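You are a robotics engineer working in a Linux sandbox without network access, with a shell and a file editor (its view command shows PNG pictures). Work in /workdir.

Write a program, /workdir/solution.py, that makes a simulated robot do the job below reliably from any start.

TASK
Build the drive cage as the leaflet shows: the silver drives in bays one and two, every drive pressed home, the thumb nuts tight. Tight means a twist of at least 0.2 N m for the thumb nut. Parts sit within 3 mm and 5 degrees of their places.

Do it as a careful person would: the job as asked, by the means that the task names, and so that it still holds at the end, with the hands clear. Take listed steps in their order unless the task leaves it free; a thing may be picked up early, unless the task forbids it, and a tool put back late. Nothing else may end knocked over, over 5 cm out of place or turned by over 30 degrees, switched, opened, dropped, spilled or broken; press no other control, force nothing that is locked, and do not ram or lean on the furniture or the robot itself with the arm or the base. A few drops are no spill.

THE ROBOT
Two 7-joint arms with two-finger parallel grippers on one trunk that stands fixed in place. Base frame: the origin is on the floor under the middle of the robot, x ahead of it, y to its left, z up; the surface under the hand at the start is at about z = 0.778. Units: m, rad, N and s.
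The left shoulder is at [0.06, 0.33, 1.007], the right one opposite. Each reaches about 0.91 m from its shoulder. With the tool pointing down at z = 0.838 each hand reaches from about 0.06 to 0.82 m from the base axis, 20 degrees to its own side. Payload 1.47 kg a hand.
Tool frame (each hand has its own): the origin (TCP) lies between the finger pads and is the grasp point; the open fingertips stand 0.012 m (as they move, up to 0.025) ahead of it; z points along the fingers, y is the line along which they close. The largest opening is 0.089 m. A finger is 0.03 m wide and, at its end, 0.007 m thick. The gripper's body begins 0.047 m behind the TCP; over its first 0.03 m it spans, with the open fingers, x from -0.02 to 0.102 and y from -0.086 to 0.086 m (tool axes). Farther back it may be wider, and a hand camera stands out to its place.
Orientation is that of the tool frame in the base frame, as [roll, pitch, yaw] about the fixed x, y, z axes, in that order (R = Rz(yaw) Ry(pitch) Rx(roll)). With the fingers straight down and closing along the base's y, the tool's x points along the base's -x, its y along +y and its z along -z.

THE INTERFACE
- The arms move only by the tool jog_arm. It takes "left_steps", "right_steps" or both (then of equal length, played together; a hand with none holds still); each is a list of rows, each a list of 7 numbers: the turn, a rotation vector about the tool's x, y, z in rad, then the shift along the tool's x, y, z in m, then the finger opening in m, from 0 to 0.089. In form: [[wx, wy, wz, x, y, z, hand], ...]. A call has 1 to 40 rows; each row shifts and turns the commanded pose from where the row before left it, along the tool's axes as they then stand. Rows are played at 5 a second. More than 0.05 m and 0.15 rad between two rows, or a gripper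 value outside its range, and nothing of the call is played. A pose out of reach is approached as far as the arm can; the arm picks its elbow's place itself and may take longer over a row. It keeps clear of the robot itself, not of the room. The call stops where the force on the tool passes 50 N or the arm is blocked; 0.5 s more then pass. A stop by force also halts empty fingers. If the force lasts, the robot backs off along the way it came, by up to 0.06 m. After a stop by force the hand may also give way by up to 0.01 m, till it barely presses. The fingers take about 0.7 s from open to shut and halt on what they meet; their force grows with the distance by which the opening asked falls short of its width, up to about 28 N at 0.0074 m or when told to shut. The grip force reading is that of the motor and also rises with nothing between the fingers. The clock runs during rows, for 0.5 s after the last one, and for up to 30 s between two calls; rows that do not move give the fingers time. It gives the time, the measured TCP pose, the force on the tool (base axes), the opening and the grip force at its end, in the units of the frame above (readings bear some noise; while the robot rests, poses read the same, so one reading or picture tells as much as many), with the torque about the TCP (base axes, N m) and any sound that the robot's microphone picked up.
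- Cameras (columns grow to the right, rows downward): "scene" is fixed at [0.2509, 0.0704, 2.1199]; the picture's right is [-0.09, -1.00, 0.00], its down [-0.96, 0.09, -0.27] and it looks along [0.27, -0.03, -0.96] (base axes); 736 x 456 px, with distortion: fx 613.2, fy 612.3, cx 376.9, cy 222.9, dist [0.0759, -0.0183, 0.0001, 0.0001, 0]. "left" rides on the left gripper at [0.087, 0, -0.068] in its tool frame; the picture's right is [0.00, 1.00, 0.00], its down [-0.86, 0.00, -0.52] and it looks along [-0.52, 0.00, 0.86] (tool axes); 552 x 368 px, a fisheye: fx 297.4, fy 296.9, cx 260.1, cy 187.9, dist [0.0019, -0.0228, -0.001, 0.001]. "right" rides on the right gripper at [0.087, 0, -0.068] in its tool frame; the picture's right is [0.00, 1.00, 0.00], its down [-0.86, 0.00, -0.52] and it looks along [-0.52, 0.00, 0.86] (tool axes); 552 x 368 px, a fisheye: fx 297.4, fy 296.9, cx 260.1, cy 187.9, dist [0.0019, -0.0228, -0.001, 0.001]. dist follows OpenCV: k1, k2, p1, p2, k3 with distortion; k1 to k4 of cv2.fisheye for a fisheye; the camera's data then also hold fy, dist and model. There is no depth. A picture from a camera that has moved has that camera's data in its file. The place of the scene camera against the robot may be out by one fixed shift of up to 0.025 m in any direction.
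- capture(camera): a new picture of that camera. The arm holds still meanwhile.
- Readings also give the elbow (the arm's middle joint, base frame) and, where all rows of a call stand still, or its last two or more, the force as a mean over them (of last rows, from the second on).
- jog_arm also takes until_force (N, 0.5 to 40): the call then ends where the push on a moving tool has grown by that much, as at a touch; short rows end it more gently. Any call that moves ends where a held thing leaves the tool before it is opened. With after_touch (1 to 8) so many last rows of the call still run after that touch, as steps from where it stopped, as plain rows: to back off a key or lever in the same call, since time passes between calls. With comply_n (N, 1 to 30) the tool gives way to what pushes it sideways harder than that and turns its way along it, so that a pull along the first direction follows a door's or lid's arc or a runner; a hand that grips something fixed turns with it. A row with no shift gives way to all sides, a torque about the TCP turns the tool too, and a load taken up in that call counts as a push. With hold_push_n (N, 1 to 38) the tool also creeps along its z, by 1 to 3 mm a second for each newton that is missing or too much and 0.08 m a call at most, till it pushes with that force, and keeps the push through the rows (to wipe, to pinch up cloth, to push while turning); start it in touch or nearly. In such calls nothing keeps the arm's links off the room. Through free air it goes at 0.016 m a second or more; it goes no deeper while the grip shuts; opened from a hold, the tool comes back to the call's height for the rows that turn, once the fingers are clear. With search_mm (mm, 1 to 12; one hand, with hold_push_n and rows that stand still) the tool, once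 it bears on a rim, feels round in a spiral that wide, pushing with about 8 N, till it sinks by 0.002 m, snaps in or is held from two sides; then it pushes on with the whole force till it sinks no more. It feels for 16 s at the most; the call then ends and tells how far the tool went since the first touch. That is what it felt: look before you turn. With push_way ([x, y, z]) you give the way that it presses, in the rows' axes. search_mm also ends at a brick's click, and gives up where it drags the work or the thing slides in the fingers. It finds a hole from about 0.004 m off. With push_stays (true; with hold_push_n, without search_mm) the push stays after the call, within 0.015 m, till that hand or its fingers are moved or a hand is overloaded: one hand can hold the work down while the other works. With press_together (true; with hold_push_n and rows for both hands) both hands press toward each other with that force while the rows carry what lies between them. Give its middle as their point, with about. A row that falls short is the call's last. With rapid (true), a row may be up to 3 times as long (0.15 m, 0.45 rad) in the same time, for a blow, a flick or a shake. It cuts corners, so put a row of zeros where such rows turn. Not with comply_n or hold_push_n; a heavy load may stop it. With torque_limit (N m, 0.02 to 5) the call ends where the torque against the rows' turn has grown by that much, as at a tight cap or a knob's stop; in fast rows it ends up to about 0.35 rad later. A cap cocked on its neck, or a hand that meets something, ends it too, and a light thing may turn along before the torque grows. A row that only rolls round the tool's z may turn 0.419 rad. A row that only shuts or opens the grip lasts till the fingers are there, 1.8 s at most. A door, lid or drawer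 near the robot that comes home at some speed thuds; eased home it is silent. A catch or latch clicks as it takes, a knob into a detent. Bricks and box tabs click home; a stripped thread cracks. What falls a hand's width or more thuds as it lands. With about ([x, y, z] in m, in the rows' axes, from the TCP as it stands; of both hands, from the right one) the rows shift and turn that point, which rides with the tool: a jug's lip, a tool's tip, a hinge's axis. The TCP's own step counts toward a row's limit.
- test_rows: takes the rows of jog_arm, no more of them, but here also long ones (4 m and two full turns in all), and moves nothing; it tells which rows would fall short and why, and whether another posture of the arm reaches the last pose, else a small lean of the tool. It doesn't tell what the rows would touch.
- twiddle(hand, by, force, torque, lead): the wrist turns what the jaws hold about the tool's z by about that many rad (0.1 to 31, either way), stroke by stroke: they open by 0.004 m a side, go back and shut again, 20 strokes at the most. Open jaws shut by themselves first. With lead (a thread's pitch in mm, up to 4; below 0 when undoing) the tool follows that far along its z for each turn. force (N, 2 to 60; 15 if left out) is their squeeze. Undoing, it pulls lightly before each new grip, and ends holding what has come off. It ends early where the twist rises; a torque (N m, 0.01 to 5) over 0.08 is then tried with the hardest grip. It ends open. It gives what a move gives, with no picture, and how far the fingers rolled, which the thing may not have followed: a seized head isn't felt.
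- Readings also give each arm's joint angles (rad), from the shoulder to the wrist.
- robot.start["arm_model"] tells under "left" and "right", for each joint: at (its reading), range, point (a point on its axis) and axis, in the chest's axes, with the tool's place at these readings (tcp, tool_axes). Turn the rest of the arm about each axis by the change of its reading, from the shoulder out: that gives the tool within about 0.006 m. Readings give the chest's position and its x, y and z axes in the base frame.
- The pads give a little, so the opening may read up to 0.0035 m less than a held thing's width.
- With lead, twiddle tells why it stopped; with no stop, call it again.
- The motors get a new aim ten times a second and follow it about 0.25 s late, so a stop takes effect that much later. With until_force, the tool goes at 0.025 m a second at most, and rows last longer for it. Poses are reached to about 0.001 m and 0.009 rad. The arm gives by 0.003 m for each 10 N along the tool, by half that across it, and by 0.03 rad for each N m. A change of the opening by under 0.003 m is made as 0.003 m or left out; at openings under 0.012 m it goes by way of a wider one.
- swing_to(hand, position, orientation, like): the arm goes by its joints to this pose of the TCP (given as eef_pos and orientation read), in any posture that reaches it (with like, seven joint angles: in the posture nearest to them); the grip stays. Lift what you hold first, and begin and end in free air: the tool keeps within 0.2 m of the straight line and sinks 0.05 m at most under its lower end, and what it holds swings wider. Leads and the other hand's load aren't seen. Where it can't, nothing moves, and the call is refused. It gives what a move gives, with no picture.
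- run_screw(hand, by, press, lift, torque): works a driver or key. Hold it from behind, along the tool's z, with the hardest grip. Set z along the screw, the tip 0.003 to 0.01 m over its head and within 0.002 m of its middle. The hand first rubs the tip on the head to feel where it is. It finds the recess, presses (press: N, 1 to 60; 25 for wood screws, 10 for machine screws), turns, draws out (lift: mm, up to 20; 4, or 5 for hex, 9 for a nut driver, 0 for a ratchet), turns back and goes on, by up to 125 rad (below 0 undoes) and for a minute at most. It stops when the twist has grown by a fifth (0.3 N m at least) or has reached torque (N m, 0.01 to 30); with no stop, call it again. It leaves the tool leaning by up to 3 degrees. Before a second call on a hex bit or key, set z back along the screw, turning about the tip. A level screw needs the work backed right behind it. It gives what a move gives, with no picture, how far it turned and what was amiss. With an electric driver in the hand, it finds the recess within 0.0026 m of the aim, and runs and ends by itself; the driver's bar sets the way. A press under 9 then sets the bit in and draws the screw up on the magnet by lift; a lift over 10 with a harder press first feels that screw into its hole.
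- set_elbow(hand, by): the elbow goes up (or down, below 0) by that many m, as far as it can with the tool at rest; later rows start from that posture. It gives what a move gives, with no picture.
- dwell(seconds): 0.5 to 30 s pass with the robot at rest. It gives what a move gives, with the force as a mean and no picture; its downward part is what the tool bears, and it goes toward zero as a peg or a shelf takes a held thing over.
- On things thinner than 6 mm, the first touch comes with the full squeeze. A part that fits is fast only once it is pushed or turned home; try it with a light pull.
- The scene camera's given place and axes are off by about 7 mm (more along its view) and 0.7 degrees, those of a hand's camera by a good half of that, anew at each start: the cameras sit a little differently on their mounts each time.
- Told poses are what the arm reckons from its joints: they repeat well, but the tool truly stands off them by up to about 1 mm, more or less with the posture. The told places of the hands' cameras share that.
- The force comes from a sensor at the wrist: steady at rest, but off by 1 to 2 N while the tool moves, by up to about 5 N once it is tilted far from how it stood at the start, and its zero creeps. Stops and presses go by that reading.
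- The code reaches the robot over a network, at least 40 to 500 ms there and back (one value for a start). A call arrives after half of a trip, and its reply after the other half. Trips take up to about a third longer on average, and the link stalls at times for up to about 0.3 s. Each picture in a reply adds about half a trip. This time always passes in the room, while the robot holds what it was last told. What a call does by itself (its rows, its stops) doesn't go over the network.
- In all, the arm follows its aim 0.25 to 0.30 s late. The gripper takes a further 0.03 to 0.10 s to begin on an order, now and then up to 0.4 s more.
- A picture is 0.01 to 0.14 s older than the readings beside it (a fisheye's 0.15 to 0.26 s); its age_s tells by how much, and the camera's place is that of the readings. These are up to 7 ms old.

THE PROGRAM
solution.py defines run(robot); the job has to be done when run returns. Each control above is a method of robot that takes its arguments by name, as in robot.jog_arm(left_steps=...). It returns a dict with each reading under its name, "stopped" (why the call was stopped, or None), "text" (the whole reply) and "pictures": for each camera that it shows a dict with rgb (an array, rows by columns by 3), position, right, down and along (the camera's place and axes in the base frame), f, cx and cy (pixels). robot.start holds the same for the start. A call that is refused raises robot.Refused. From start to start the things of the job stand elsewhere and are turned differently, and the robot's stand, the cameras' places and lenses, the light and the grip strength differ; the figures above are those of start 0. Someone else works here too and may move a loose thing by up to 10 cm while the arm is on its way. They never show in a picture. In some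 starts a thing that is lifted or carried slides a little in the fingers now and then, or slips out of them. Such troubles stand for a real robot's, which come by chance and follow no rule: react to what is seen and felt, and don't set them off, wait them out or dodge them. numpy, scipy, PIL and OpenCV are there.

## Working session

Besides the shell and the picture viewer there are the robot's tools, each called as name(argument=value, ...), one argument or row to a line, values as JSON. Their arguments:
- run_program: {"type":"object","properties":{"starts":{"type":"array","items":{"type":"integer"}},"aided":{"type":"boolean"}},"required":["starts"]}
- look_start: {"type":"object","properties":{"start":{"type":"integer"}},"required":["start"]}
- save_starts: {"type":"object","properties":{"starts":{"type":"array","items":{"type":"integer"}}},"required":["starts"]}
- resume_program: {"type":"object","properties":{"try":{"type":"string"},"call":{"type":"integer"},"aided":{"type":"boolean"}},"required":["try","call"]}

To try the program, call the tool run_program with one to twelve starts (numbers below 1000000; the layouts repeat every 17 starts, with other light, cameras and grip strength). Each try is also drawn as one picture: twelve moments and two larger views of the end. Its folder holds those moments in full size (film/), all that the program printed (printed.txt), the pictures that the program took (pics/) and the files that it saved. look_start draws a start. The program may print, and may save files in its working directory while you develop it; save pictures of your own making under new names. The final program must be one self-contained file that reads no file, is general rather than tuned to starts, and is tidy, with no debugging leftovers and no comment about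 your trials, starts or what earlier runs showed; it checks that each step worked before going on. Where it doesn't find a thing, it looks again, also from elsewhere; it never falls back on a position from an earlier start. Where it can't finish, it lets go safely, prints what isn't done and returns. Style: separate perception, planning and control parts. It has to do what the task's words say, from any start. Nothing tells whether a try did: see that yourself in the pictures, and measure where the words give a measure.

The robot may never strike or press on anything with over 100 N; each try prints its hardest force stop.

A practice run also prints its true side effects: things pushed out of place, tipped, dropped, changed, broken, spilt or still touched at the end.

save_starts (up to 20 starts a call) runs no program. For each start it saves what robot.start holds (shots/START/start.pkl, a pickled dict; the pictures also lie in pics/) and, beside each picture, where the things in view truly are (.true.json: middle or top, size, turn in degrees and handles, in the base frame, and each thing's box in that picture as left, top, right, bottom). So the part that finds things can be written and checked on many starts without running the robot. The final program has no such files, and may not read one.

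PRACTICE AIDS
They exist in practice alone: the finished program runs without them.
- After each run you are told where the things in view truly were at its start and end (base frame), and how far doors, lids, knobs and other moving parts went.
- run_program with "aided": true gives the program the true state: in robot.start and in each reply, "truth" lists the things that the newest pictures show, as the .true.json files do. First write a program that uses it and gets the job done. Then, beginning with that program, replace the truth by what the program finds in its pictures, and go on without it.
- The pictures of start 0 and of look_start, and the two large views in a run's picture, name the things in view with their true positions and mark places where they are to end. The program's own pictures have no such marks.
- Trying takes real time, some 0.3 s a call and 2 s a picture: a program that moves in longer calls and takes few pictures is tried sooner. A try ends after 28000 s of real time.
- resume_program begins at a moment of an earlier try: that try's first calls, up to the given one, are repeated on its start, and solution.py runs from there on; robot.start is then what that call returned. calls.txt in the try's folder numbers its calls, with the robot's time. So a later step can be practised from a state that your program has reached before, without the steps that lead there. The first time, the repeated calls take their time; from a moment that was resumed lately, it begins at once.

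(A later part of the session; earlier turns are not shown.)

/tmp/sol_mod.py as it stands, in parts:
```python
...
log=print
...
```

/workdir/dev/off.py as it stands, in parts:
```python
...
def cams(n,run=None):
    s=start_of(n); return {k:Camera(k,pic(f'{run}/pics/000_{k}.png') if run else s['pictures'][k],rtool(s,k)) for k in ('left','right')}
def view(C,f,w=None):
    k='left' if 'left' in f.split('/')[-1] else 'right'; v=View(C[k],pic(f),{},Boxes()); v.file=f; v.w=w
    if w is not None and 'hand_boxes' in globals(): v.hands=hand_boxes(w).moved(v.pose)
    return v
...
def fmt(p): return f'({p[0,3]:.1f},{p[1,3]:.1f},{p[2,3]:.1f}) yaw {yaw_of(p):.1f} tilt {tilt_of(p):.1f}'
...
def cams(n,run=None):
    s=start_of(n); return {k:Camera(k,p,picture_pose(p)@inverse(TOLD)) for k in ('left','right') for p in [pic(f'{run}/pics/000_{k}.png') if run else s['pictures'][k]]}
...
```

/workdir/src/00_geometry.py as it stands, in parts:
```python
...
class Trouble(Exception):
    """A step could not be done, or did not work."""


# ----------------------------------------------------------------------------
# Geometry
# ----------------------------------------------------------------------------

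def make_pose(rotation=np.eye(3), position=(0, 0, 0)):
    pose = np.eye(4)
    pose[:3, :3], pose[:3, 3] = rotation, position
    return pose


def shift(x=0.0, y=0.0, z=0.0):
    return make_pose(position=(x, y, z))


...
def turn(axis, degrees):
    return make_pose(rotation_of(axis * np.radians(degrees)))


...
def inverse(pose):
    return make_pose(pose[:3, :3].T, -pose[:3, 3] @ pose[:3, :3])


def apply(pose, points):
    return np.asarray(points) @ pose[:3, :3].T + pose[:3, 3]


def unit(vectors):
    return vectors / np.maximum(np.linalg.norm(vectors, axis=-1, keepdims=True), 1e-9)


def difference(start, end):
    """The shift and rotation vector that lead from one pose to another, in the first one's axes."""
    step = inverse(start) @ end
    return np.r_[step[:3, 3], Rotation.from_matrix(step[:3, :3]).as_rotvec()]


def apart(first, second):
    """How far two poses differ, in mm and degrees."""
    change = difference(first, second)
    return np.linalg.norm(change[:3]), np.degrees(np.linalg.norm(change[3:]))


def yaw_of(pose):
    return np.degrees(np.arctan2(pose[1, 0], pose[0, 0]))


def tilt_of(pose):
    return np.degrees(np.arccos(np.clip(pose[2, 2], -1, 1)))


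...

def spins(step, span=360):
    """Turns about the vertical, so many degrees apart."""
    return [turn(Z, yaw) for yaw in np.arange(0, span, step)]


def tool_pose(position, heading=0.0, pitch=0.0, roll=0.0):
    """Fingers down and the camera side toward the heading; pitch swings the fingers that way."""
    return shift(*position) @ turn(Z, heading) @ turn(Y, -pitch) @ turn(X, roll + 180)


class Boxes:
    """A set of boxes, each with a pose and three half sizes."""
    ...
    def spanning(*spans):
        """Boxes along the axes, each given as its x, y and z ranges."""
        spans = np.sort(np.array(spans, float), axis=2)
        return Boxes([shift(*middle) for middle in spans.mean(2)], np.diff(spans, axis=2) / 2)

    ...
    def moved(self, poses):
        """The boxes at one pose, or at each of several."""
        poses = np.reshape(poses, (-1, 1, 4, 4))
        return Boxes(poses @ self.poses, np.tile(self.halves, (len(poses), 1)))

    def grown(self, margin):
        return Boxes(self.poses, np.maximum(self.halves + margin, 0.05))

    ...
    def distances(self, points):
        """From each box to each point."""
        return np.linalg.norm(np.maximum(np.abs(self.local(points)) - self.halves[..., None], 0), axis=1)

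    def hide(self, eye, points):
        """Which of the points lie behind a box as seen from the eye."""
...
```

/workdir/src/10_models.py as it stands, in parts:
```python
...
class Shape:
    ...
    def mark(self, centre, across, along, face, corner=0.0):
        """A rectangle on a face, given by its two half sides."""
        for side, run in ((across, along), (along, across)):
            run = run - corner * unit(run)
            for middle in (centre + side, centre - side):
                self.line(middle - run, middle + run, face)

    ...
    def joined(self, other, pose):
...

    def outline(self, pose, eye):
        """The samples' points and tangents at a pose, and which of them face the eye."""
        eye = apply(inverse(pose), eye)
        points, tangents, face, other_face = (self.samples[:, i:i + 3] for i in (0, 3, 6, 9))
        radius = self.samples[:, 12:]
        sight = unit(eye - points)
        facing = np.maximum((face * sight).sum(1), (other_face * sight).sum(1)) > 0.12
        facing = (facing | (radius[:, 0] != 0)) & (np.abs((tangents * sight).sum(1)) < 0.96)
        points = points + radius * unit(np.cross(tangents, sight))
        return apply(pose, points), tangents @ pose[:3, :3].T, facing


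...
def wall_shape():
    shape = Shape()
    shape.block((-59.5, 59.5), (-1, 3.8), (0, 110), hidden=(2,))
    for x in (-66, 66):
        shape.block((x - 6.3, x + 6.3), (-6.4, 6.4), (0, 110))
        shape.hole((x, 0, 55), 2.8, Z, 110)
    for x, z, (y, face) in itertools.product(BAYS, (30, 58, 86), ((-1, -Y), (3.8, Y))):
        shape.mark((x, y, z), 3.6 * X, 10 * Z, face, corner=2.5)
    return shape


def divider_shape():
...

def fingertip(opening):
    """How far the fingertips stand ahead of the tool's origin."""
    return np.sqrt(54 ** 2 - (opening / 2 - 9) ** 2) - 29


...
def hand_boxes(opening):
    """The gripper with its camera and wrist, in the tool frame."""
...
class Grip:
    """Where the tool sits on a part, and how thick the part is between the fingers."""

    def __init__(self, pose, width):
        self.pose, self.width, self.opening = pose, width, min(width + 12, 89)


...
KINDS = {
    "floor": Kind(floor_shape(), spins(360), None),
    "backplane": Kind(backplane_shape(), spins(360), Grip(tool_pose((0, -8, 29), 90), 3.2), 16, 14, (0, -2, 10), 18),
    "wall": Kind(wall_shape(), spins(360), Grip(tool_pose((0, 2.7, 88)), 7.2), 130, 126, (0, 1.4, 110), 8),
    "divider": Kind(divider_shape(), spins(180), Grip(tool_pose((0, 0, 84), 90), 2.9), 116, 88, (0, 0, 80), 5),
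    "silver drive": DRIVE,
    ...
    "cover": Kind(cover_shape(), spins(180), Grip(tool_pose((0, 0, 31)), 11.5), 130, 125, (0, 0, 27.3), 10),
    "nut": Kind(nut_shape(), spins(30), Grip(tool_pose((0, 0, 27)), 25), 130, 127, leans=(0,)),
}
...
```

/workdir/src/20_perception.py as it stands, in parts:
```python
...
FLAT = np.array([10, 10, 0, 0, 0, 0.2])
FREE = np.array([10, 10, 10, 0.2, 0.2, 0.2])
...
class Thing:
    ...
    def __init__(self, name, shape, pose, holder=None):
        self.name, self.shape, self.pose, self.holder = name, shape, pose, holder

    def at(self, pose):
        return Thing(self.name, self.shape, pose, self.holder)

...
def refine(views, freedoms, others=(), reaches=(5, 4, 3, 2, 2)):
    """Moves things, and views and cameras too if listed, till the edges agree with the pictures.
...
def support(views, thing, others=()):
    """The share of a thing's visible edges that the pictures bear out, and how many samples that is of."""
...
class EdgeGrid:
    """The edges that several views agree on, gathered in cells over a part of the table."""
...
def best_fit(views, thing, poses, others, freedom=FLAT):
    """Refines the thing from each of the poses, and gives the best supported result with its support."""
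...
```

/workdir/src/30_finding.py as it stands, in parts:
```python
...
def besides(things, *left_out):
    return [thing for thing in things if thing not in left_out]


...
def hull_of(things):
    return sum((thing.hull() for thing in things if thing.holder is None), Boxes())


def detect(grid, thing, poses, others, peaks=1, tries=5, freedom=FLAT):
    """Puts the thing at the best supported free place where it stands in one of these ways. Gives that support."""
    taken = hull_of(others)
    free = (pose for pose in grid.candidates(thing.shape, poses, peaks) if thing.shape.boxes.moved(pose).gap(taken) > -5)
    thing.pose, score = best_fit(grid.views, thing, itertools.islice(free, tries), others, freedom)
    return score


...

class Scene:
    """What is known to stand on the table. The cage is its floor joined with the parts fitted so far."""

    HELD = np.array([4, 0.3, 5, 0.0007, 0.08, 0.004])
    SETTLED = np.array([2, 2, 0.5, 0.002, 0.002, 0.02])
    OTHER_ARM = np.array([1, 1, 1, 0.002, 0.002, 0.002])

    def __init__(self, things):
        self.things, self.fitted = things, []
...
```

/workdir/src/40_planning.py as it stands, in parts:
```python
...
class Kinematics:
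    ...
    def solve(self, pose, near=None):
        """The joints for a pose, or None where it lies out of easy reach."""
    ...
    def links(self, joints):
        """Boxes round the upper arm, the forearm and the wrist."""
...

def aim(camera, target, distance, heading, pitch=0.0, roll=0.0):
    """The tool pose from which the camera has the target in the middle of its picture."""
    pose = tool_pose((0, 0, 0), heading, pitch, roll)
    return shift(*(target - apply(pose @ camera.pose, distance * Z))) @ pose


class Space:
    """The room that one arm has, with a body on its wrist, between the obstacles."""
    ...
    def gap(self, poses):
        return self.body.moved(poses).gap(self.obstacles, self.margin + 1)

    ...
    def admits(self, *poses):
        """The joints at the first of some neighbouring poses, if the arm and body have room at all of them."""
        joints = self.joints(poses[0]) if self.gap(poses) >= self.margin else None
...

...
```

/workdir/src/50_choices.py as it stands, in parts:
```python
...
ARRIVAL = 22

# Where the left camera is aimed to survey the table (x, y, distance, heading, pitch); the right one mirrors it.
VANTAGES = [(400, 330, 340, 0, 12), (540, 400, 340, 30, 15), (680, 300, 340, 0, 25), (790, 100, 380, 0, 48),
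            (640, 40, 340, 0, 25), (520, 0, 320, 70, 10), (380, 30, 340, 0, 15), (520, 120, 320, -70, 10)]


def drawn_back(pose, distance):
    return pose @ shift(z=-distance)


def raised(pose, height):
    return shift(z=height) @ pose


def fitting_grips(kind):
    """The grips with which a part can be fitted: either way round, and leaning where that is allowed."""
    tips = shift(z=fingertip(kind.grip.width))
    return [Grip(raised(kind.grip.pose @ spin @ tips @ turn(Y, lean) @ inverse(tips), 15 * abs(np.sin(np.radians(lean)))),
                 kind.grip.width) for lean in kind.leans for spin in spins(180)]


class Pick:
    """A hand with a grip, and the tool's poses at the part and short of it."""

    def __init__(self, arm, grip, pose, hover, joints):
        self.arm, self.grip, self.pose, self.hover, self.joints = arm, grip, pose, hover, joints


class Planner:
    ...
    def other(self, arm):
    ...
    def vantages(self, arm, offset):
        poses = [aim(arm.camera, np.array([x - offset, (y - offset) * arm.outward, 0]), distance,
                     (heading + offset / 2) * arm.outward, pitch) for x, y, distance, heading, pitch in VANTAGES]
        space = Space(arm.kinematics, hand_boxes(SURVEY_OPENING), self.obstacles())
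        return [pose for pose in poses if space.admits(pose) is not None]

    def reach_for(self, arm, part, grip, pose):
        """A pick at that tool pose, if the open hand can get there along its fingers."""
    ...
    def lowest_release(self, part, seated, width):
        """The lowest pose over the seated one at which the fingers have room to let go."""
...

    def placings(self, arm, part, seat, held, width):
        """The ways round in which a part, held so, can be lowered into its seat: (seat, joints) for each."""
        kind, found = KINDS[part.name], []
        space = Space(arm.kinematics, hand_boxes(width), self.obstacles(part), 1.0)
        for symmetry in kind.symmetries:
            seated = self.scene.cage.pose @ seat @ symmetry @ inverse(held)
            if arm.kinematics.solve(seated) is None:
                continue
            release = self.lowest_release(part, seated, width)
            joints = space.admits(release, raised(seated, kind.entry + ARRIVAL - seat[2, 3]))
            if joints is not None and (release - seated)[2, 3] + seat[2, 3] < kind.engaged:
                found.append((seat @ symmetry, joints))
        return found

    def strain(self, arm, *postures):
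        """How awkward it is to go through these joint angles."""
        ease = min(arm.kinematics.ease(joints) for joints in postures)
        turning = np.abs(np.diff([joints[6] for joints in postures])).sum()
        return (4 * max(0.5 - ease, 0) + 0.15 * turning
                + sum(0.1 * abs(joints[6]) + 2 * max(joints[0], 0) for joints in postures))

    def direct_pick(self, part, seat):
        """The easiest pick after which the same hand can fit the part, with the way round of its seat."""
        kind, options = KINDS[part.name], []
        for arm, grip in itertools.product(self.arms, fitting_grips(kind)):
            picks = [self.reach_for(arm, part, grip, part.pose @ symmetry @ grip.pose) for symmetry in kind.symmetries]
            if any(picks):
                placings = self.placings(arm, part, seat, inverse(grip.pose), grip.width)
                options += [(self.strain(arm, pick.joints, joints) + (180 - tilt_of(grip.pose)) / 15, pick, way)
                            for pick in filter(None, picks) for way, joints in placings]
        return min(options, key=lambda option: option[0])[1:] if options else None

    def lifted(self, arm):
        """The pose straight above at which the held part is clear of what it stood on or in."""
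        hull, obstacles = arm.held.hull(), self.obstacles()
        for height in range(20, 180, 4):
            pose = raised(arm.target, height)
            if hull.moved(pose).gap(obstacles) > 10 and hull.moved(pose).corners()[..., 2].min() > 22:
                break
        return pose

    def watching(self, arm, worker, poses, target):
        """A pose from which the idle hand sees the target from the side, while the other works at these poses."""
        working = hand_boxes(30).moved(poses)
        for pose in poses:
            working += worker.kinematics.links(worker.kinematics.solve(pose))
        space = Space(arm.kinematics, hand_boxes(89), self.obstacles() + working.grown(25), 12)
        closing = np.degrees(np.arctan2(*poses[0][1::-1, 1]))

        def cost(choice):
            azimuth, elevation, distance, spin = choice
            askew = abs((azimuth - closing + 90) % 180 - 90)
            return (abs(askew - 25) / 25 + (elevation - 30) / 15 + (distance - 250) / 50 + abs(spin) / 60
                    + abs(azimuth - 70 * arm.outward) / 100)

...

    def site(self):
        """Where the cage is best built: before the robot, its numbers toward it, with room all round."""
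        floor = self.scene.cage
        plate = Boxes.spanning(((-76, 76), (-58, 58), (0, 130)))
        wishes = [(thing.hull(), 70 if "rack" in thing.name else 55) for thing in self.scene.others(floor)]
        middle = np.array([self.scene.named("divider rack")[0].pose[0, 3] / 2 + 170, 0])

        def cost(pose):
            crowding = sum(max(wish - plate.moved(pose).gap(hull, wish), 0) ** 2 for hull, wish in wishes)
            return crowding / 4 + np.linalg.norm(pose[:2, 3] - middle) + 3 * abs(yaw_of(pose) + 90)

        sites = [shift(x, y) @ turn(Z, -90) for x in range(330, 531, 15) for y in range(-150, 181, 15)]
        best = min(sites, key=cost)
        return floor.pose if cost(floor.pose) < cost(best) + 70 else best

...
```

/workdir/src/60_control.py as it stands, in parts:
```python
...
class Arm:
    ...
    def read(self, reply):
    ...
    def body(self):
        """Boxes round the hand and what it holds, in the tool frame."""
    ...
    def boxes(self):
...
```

View /tmp/a.png

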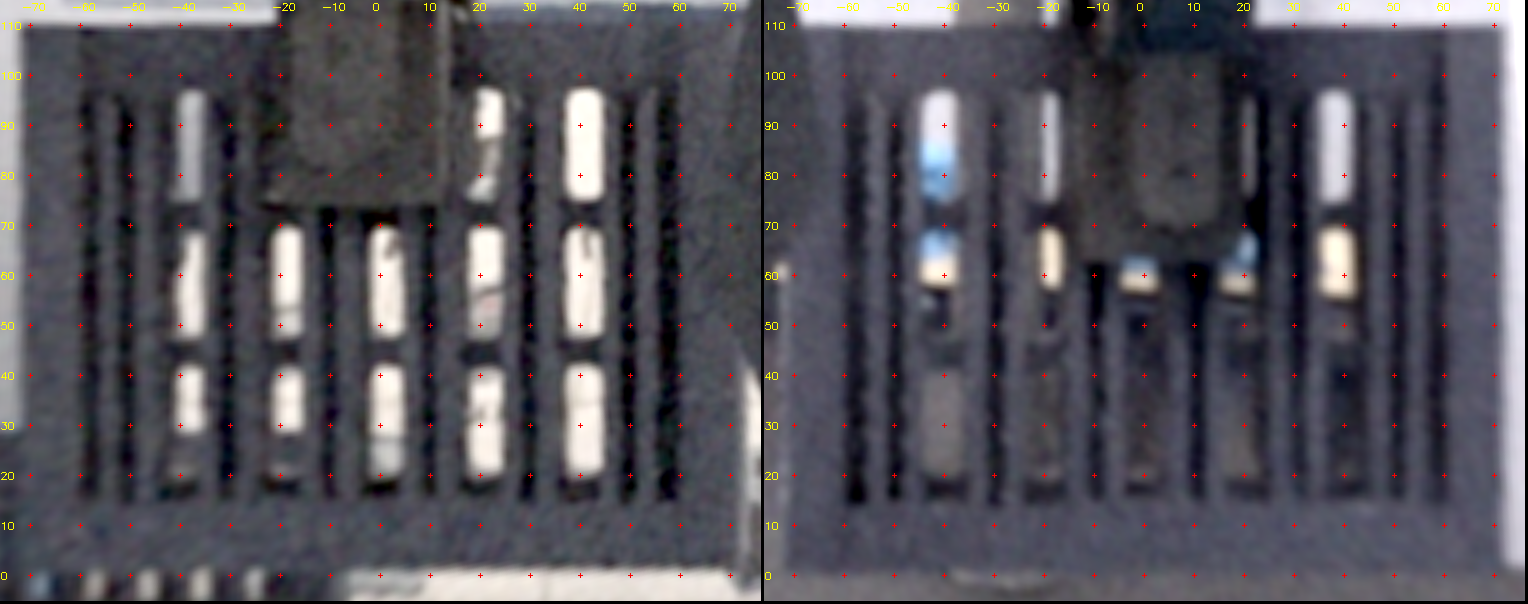

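```bash
cd /workdir && cp -r src /tmp/src_v1 && python3 - <<'E'
def sub(f,a,b):
    s=open(f).read(); assert s.count(a)==1,(f,a,s.count(a)); open(f,'w').write(s.replace(a,b))
G,M,P,F,C,K='src/00_geometry.py','src/10_models.py','src/20_perception.py','src/30_finding.py','src/50_choices.py','src/60_control.py'
sub(G,'''    """A step could not be done, or did not work."""
''','''    """A step could not be done, or did not work."""


class Lost(Trouble):
    """A thing is not where it was thought to be."""

    def __init__(self, thing, how):
        super().__init__(f"the {thing.name} {how}")
        self.thing = thing
''')
sub(G,'''def spins(''','''def raised(pose, height):
    return shift(z=height) @ pose


def drawn_back(pose, distance):
    return pose @ shift(z=-distance)


def spins(''')
sub(C,'''def drawn_back(pose, distance):
    return pose @ shift(z=-distance)


def raised(pose, height):
    return shift(z=height) @ pose


''','')
sub(M,'''    def outline(self, pose, eye):''','''    def middle(self):
        corners = self.hull.corners().reshape(-1, 3)
        return (corners.min(0) + corners.max(0)) / 2

    def outline(self, pose, eye):''')
sub(M,'''        shape.mark((x, y, z), 3.6 * X, 10 * Z, face, corner=2.5)
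''','''        shape.mark((x, y, z), 3.6 * X, 10 * Z, face, corner=2.5)
    ribs = [((x - 15, x + 15), (3.8, 6.4), (14, 94)) for x in (-40, 0, 40)]
    shape.hull += Boxes.spanning(*ribs, ((-59.5, 59.5), (3.8, 6.4), (0, 14)))
''')
sub(M,'''    def __init__(self, pose, width):
        self.pose, self.width, self.opening = pose, width, min(width + 12, 89)
''','''    def __init__(self, pose, width, play=12, shallow=False):
        self.pose, self.width, self.shallow = pose, width, shallow
        self.opening = min(width + play, 89)
''')
sub(M,''', 130, 127, leans=(0,)),''',''', 130, 127),''')
sub(P,'''        self.name, self.shape, self.pose, self.holder = name, shape, pose, holder
''','''        self.name, self.shape, self.pose, self.holder = name, shape, pose, holder
        self.origin = pose
''')
s=open(F).read(); s=s[:s.index('class Scene:')]+'''def stances(shape, tilts, heights, step):
    """Poses in which a shape rests on a face or leans on an edge, but for a half turn about its own upright."""
    corners, rotations = shape.hull.corners().reshape(-1, 3), []
    for tilt, flip in itertools.product(tilts, (np.eye(4), turn(X, 180))):
        for rotation in (turn(X, tilt) @ flip, turn(Y, tilt) @ flip, turn(X, 90) @ turn(Z, tilt) @ flip):
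            if not any(np.allclose(rotation[2], other[2], atol=1e-3) for other in rotations):
                rotations.append(rotation)
    return [raised(spin @ rotation, height - apply(rotation, corners)[:, 2].min())
            for rotation in rotations for spin in spins(step, 180) for height in heights]


def lookalikes(shape, pose):
    """The pose, and those that half turns about the shape's middle make of it."""
    middle = shift(*shape.middle())
    return [pose] + [pose @ middle @ turn(axis, 180) @ inverse(middle) for axis in (X, Y, Z)]


def in_own_axes(freedom, pose):
    return (freedom.reshape(2, 3) @ np.abs(pose[:3, :3])).ravel()


class Scene:
    """What is known to stand on the table. The cage is its floor joined with the parts fitted so far."""

    HELD = np.array([4, 0.3, 5, 0.0007, 0.08, 0.004])
    OFFERED = np.array([3, 2, 3, 0.03, 0.06, 0.03])
    SETTLED = np.array([2, 2, 0.5, 0.002, 0.002, 0.02])
    OTHER_ARM = np.array([1, 1, 1, 0.002, 0.002, 0.002])

    def __init__(self, things):
        self.things, self.fitted = things, []
        self.cage = self.named("floor")[0]

    def named(self, name):
        return [thing for thing in self.things if thing.name == name]

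    def others(self, *things):
        return besides(self.things, *things)

    def absorb(self, part, seat):
        self.things.remove(part)
        self.fitted.append((part.name, seat))
        self.cage.shape = self.cage.shape.joined(part.shape, seat)
        self.cage.pose = shift(*self.cage.pose[:2, 3]) @ turn(Z, yaw_of(self.cage.pose))

    def confirm(self, views, thing):
        """Brings a thing's pose up to date, or raises Lost if it is not about where it was."""
        freedom = in_own_axes(self.OFFERED if thing.holder else self.SETTLED, thing.pose)
        pose, score = best_fit(views, thing, [thing.pose], self.others(thing), freedom)
        #D log('  confirm',thing.name,'%.2f'%score,support(views,thing.at(pose),self.others(thing))[1],difference(thing.pose,pose)*[1,1,1,57,57,57])
        if score < 0.3:
            raise Lost(thing, "is not where it was")
        thing.pose = pose

    def locate(self, views, thing, hints):
        """Finds a thing near where it was, in whatever way it stands, lies or leans. Tells whether it did."""
        others, centre = self.others(thing), thing.pose[:2, 3]
        grid = EdgeGrid(views, centre - 200, centre + 200, 4.0, known=others)
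        tops = np.unique((hull_of(others).corners()[hull_of(others).distances(np.r_[centre, 60])[:, 0] < 120, :, 2].max(1) / 4).round()) * 4
        if thing is self.cage:
            searches = [[turn(Z, yaw_of(thing.pose) + yaw) for yaw in range(-60, 61, 4)]]
        else:
            searches = (stances(thing.shape, *search) for search in (
                ((0, 90), [0], 5), (np.arange(0, 180, 7.5), [0], 7.5),
                ((0, 90), range(4, 130, 4), 7.5), (range(0, 180, 10), tops[tops < 125], 10)))
        found = [best_fit(views, thing, hints, others, FREE)]
        #D log('  hint',thing.name,fmt(found[0][0]),'%.2f'%found[0][1])
        for poses in searches:
            if max(score for _, score in found) > 0.5:
                break
            trial = thing.at(thing.pose)
            score = detect(grid, trial, poses, others, 2, 10, FLAT if thing is self.cage else FREE)
            found.append((trial.pose, score) if thing is self.cage else best_fit(views, thing, lookalikes(thing.shape, trial.pose), others, FREE))
            #D log('  search',len(poses),fmt(found[-1][0]),'%.2f'%found[-1][1],support(views,thing.at(found[-1][0]),others)[1])
        pose, score = max(found, key=lambda result: result[1])
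        if score > 0.36:
            thing.pose = pose
        return score > 0.36

    def measure_held(self, views, part):
        """Finds how a held part sits in the fingers and lies to the cage, from its own and the other hand's view."""
        freedom = in_own_axes(self.HELD, part.pose)
        stage = {self.cage: self.SETTLED, **{view: self.OTHER_ARM for view in views[1:]}}
        #D before=part.pose,self.cage.pose,views[-1].pose
        refine(views, stage, self.others(self.cage), (5, 4, 3))
        if support(views, self.cage, self.others(self.cage))[0] < 0.25:
            raise Lost(self.cage, "is not where it was")
        slides = [shift(z=slide) @ part.pose for slide in (0, 4, -4, 8, 12, 16)]
        pose, score = best_fit(views, part, slides, self.others(part), freedom)
        if score < 0.42:
            slews = [shift(x) @ turn(Y, angle) @ slide for slide in slides for x in (0, -6, 6) for angle in (0, -8, 8, -16, 16)]
            pose, score = best_fit(views, part, slews, self.others(part), freedom)
        if score < 0.25:
            raise Trouble(f"the {part.name} is not made out in the hand")
        part.pose = pose
        refine(views, {part: freedom, **stage}, self.others(part, self.cage), (2, 2, 2))
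        #D log('  held',np.array([support(views, thing, self.others(thing))[0] for thing in (part, self.cage)]),*[difference(a,b)*[1,1,1,57,57,57] for a,b in zip(before,(part.pose,self.cage.pose,views[-1].pose))])

    def heights_in(self, part, seat):
        """The poses that a part passes in its guides, from its seat upward."""
        return [self.cage.pose @ raised(seat, height) for height in np.arange(0, KINDS[part.name].engaged - seat[2, 3] + 3, 5)]

    def is_in_guides(self, part, seat):
        kind = KINDS[part.name]
        relative = inverse(self.cage.pose @ seat) @ part.pose
        turned = min(apart(relative, symmetry)[1] for symmetry in kind.symmetries)
        return (part.holder is None and np.hypot(*relative[:2, 3]) < 3 and seat[2, 3] + relative[2, 3] < kind.engaged + 1
                and (tilt_of(relative) < 8 if part.name == "nut" else turned < 4))

    def find_in_guides(self, views, part, seat):
        """Finds how high a released part stands, or raises Lost if it is not in its guides."""
        freedom = np.array([1, 1, 3, 0.01, 0.01, 0.01])
        pose, score = best_fit(views, part, self.heights_in(part, seat), self.others(part), freedom)
        #D log('  seat','%.2f'%score,support(views,part.at(pose),self.others(part))[1],difference(self.cage.pose @ seat, pose)*[1,1,1,57,57,57])
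        if score < 0.3 or not self.is_in_guides(part.at(pose), seat):
            raise Lost(part, "is not in its guides")
        part.pose = pose
'''
open(F,'w').write(s)

sub(C,'''class Pick:''','''def loose_grips(part):
    """Pinches from above on any one box of a part, however it lies: the surest hold first."""
    hull, symmetries, found = part.shape.hull, KINDS[part.name].symmetries[:6], []
    for (box, half), axis, angle in itertools.product(zip(hull.poses, hull.halves), range(3), range(0, 360, 15)):
        frame = box @ make_pose(np.roll(np.eye(3), axis - 1, axis=0))
        across, width, along = 2 * np.roll(half, 1 - axis)
        leans = [180 - tilt_of(part.pose @ symmetry @ frame @ turn(Y, angle)) for symmetry in symmetries]
        if width > 82 or min(leans) > 55:
            continue
        pad = np.array(list(itertools.product((-12, -6, 0, 6, 12), [0], -np.arange(0.5, 30))))
        for x, z in itertools.product(*(np.linspace(1 - size / 2, size / 2 - 1, 2 if size < 8 else 7) for size in (across, along))):
            tips = frame @ shift(x, 0, z) @ turn(Y, angle)
            touching = Boxes([box], [half]).distances(apply(tips, pad))[0] == 0
            if touching.sum() < 6:
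                continue
            pose = drawn_back(tips, fingertip(width))
            lever = np.linalg.norm(apply(tips, pad[touching].mean(0)) - part.shape.middle())
            for play in (12, 6, 3):
                if (hand_boxes(width + 1.5) + hand_boxes(min(width + play, 89))).moved(pose).gap(hull, 1) > 0.3:
                    cost = lever / 40 + 0.4 / np.sqrt(touching.mean()) + 3 / play
                    found += [(cost + lean / 40, Grip(symmetry @ pose @ spin, width, play, -pad[touching, 2].min() < 6))
                              for symmetry, lean in zip(symmetries, leans) if lean < 55 for spin in spins(180)]
                    break
    return [grip for _, grip in sorted(found, key=lambda entry: entry[0])]


def between_hands(taking, middle, outward):
    """In the giving hand's frame: a frame at a part's middle, with the two wrists above it to the left and right."""
    left = unit(taking[:3, 2] - Z) * outward
    up = unit(np.cross(np.cross(left, -taking[:3, 2] - Z + 1e-3 * X), left))
    return make_pose(np.c_[np.cross(left, up), left, up], middle)


class Pick:''')
s=open(C).read()
a=s.index('    def placings('); b=s.index('    def site(')
s=s[:a]+'''    def strain(self, arm, *postures):
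        """How awkward it is to go through these joint angles."""
        ease = min(arm.kinematics.ease(joints) for joints in postures)
        turning = np.abs(np.diff([joints[6] for joints in postures])).sum()
        return (4 * max(0.5 - ease, 0) + 0.15 * turning
                + sum(0.1 * abs(joints[6]) + 2 * max(joints[0], 0) for joints in postures))

    def placing(self, arm, part, seat, held, width):
        """The seat turned the easiest way for a part held so, with the joints there; None if it cannot go in."""
        kind, found = KINDS[part.name], []
        space = Space(arm.kinematics, hand_boxes(width), self.obstacles(part), 1.0)
        for symmetry in kind.symmetries:
            seated = self.scene.cage.pose @ seat @ symmetry @ inverse(held)
            if tilt_of(seated) < 130 or arm.kinematics.solve(seated) is None:
                continue
            release = self.lowest_release(part, seated, width)
            joints = space.admits(release, raised(seated, kind.entry + ARRIVAL - seat[2, 3]))
            if joints is not None and (release - seated)[2, 3] + seat[2, 3] < min(kind.engaged, seat[2, 3] + 45):
                found.append((seat @ symmetry, joints))
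        return min(found, key=lambda way: self.strain(arm, way[1]), default=None)

    def direct_pick(self, part, seat):
        """The easiest pick after which the same hand can fit the part."""
        kind, options = KINDS[part.name], []
        for arm, grip in itertools.product(self.arms, fitting_grips(kind)):
            picks = [self.reach_for(arm, part, grip, part.pose @ symmetry @ grip.pose) for symmetry in kind.symmetries]
            placing = any(picks) and self.placing(arm, part, seat, inverse(grip.pose), grip.width)
            if placing:
                options += [(self.strain(arm, pick.joints, placing[1]) + (180 - tilt_of(grip.pose)) / 15, pick)
                            for pick in filter(None, picks)]
        return min(options, key=lambda option: option[0])[1] if options else None

    def loose_pick(self, part, seat):
        """A pick of any sort after which the part can be fitted or passed to the other hand."""
        arms = sorted(self.arms, key=lambda arm: apart(arm.home, part.pose)[0])
        picks = (self.reach_for(arm, part, grip, part.pose @ grip.pose) for grip in loose_grips(part) for arm in arms)
        for pick in itertools.islice(filter(None, picks), 60):
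            hold = pick.arm, part, seat, inverse(pick.grip.pose), pick.grip.width
            if self.placing(*hold) or self.meeting(*hold):
                return pick
        raise Trouble(f"neither hand can take the {part.name} where it lies")

    def meeting_places(self, part):
        """Frames in which the hands may meet: low, over the bare table and with the wrists up for choice."""
        things = hull_of(self.scene.others(part))
        spots = np.array(list(itertools.product(range(300, 601, 50), range(-200, 201, 50), (90, 140, 190))))
        risks = spots[:, 2] / 60 + 5 * np.clip(1 - things.distances(spots * [1, 1, 0] + 5 * Z).min(0) / 120, 0, 1) + np.abs(spots[:, 1]) / 200
        turns = itertools.product((0, -30, 30), (0, -30, 30, -60, 60, -90, 90, -135, 135, 180), (0, -20, 20))
        places = [(risk + np.abs(angles).sum() / 40, spot, angles) for angles in turns for spot, risk in zip(spots, risks)]
        return [shift(*spot) @ turn(Z, yaw) @ turn(Y, pitch) @ turn(X, roll)
                for _, spot, (yaw, pitch, roll) in sorted(places, key=lambda place: place[0])[:3000]]

    def meeting(self, giver, part, seat, held, width):
        """The pose at which a hand can offer a part held so, and the other hand's pick there; None if there is none."""
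        taker, kind, takings = self.other(giver), KINDS[part.name], []
        giving_hand = hand_boxes(width) + hand_boxes(min(width + 10, 89))
        for grip in fitting_grips(kind):
            hand = hand_boxes(grip.opening) + hand_boxes(grip.width)
            poses = [held @ symmetry @ grip.pose for symmetry in kind.symmetries]
            poses = [pose for pose in poses if hand.moved([drawn_back(pose, back) for back in (0, 25, 50)]).gap(giving_hand) > 2.5]
            if poses and len(takings) < 4 and self.placing(taker, part, seat, inverse(grip.pose), grip.width):
                takings += [(grip, pose, between_hands(pose, apply(held, part.shape.middle()), giver.outward)) for pose in poses]
        obstacles = self.obstacles(part)
        giving = Space(giver.kinematics, giving_hand + part.shape.hull.moved(held), obstacles, 22)
        for place, (grip, taking, frame) in itertools.product(self.meeting_places(part) if takings else (), takings):
            offer = place @ inverse(frame)
            pose, hover = offer @ taking, drawn_back(offer @ taking, 50)
            joints = giving.admits(offer, drawn_back(offer, 40))
            if joints is not None and giver.kinematics.ease(joints) > 0.2:
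                space = Space(taker.kinematics, hand_boxes(grip.opening), obstacles + giver.kinematics.links(joints).grown(10), 15)
                joints = space.admits(pose, hover)
                if joints is not None and taker.kinematics.ease(joints) > 0.2:
                    return offer, Pick(taker, grip, pose, hover, joints)
        return None

    def clear_above(self, arm, body):
        """The pose straight above at which a body on the tool is clear of everything."""
        obstacles = self.obstacles()
        for height in range(0, 260, 4):
            pose = raised(arm.target, height)
            if body.moved(pose).gap(obstacles) > 10 or arm.kinematics.solve(raised(pose, 8), arm.joints) is None:
                break
        return pose

    def upright(self, point, opening, part):
        """The arm and the pose, fingers down, with which a point on the cage is reached most easily."""
        options = []
        for arm, heading in itertools.product(self.arms, range(0, 360, 15)):
            pose = tool_pose(point, heading)
            joints = Space(arm.kinematics, hand_boxes(opening), self.obstacles(part), 1.0).admits(pose, raised(pose, 40))
            if joints is not None:
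                away = np.array(apart(arm.target, pose)) @ (0.005, 0.02)
                options.append((self.strain(arm, joints) + away, arm, pose))
        if not options:
            raise Trouble(f"neither hand reaches the {part.name} in the cage")
        return min(options, key=lambda option: option[0])[1:]

    def viewpoints(self, arm, target, distance):
        """Poses from which a hand's camera sees the target from several sides."""
        space = Space(arm.kinematics, hand_boxes(89), self.obstacles() + self.other(arm).boxes().grown(25), 12)
        found = []
        for azimuth, elevation in ((0, 50), (60, 45), (120, 45), (180, 55), (-60, 55), (-120, 55), (90, 80)):
            poses = [aim(arm.camera, target, distance, azimuth * arm.outward, elevation, spin) for spin in range(0, 360, 45)]
            options = [(self.strain(arm, joints), pose) for pose in poses for joints in [space.admits(pose)] if joints is not None]
            found += [pose for _, pose in sorted(options, key=lambda option: option[0])[:1]]
        return found

    def watching(self, arm, worker, poses, target):
        """A pose from which the idle hand sees the target from the side, while the other works at these poses."""
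        working = hand_boxes(30).moved(poses)
        for pose in poses:
            working += worker.kinematics.links(worker.kinematics.solve(pose))
        space = Space(arm.kinematics, hand_boxes(89), self.obstacles() + working.grown(25), 12)
        closing = np.degrees(np.arctan2(*poses[0][1::-1, 1]))

        def cost(choice):
            distance, azimuth, elevation, spin = choice
            askew = abs((azimuth - closing + 90) % 180 - 90)
            return (abs(askew - 25) / 25 + (elevation - 30) / 15 + (distance - 250) / 50 + abs(spin) / 60
                    + abs(azimuth - 70 * arm.outward) / 100)

        choices = itertools.product((250, 285, 330), np.arange(0, 181, 15) * arm.outward, (30, 42), (0, -45, 45, -90, 90))
        for choice in sorted(choices, key=cost):
            pose = aim(arm.camera, target, *choice)
            eye = apply(pose, arm.camera.pose[:3, 3])
            if not hand_boxes(30).moved(poses[0]).hide(eye, target[None]).any() and space.admits(pose) is not None:
                return pose
        raise Trouble("there is no room for the second hand to watch")

'''+s[b:]
open(C,'w').write(s)
sub(C,'''        poses = [aim(arm.camera, np.array([x - offset, (y - offset) * arm.outward, 0]), distance,
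                     (heading + offset / 2) * arm.outward, pitch) for x, y, distance, heading, pitch in VANTAGES]''','''        poses = [aim(arm.camera, np.array([x - offset, (y - offset) * arm.outward, 0]), distance,
                     (azimuth + offset / 2) * arm.outward, elevation) for x, y, distance, azimuth, elevation in VANTAGES]''')
sub(C,'''(x, y, distance, heading, pitch); the right one mirrors it.
VANTAGES = [(400, 330, 340, 0, 12), (540, 400, 340, 30, 15), (680, 300, 340, 0, 25), (790, 100, 380, 0, 48),
            (640, 40, 340, 0, 25), (520, 0, 320, 70, 10), (380, 30, 340, 0, 15), (520, 120, 320, -70, 10)]''','''(x, y, distance, azimuth, elevation); the right one mirrors it.
VANTAGES = [(400, 330, 340, 0, 71), (540, 400, 340, 30, 74), (680, 300, 340, 0, 84), (790, 100, 380, 0, 107),
            (640, 40, 340, 0, 84), (520, 0, 320, 70, 69), (380, 30, 340, 0, 74), (520, 120, 320, -70, 69)]''')
sub('src/40_planning.py','''def aim(camera, target, distance, heading, pitch=0.0, roll=0.0):
    """The tool pose from which the camera has the target in the middle of its picture."""
    pose = tool_pose((0, 0, 0), heading, pitch, roll)
    return shift(*(target - apply(pose @ camera.pose, distance * Z))) @ pose
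''','''def aim(camera, target, distance, azimuth, elevation, spin=0.0):
    """The tool pose from which the camera has the target in the middle of its picture, turned by spin."""
    eye = shift(*target) @ turn(Z, azimuth + 90) @ turn(X, elevation + 90) @ turn(Y, 0) @ turn(Z, spin + 180)
    return drawn_back(eye, distance) @ inverse(camera.pose)
''')
sub(M,'''def fingertip(opening):''','''def fingertip(opening):''')
sub(G,'''def tool_pose(position, heading=0.0, pitch=0.0, roll=0.0):
    """Fingers down and the camera side toward the heading; pitch swings the fingers that way."""
    return shift(*position) @ turn(Z, heading) @ turn(Y, -pitch) @ turn(X, roll + 180)
''','''def tool_pose(position, heading=0.0):
    """Fingers down, and the camera side toward the heading."""
    return shift(*position) @ turn(Z, heading) @ turn(X, 180)
''')
E
python3 - <<'E'
import sys; sys.path.insert(0,'/workdir/dev')
from off import *
c=cams(1)['left']
old=lambda t,d,h,p:(lambda pose:shift(*(t-apply(pose@c.pose,d*Z)))@pose)(turn(Z,h)@turn(Y,-p)@turn(X,180))
t=np.array([400,30,0.])
print(old(t,300,40,12)@c.pose); print(aim(c,t,300,40,71)@c.pose)
E
```

```text
[[  0.64  -0.72  -0.25 474.93]
 [ -0.77  -0.61  -0.21  93.56]
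 [  0.     0.33  -0.94 283.45]
 [  0.     0.     0.     1.  ]]
[[  0.64  -0.72   0.25 325.18]
 [ -0.77  -0.61   0.21 -32.78]
 [  0.    -0.33  -0.95 283.66]
 [  0.     0.     0.     1.  ]]
```

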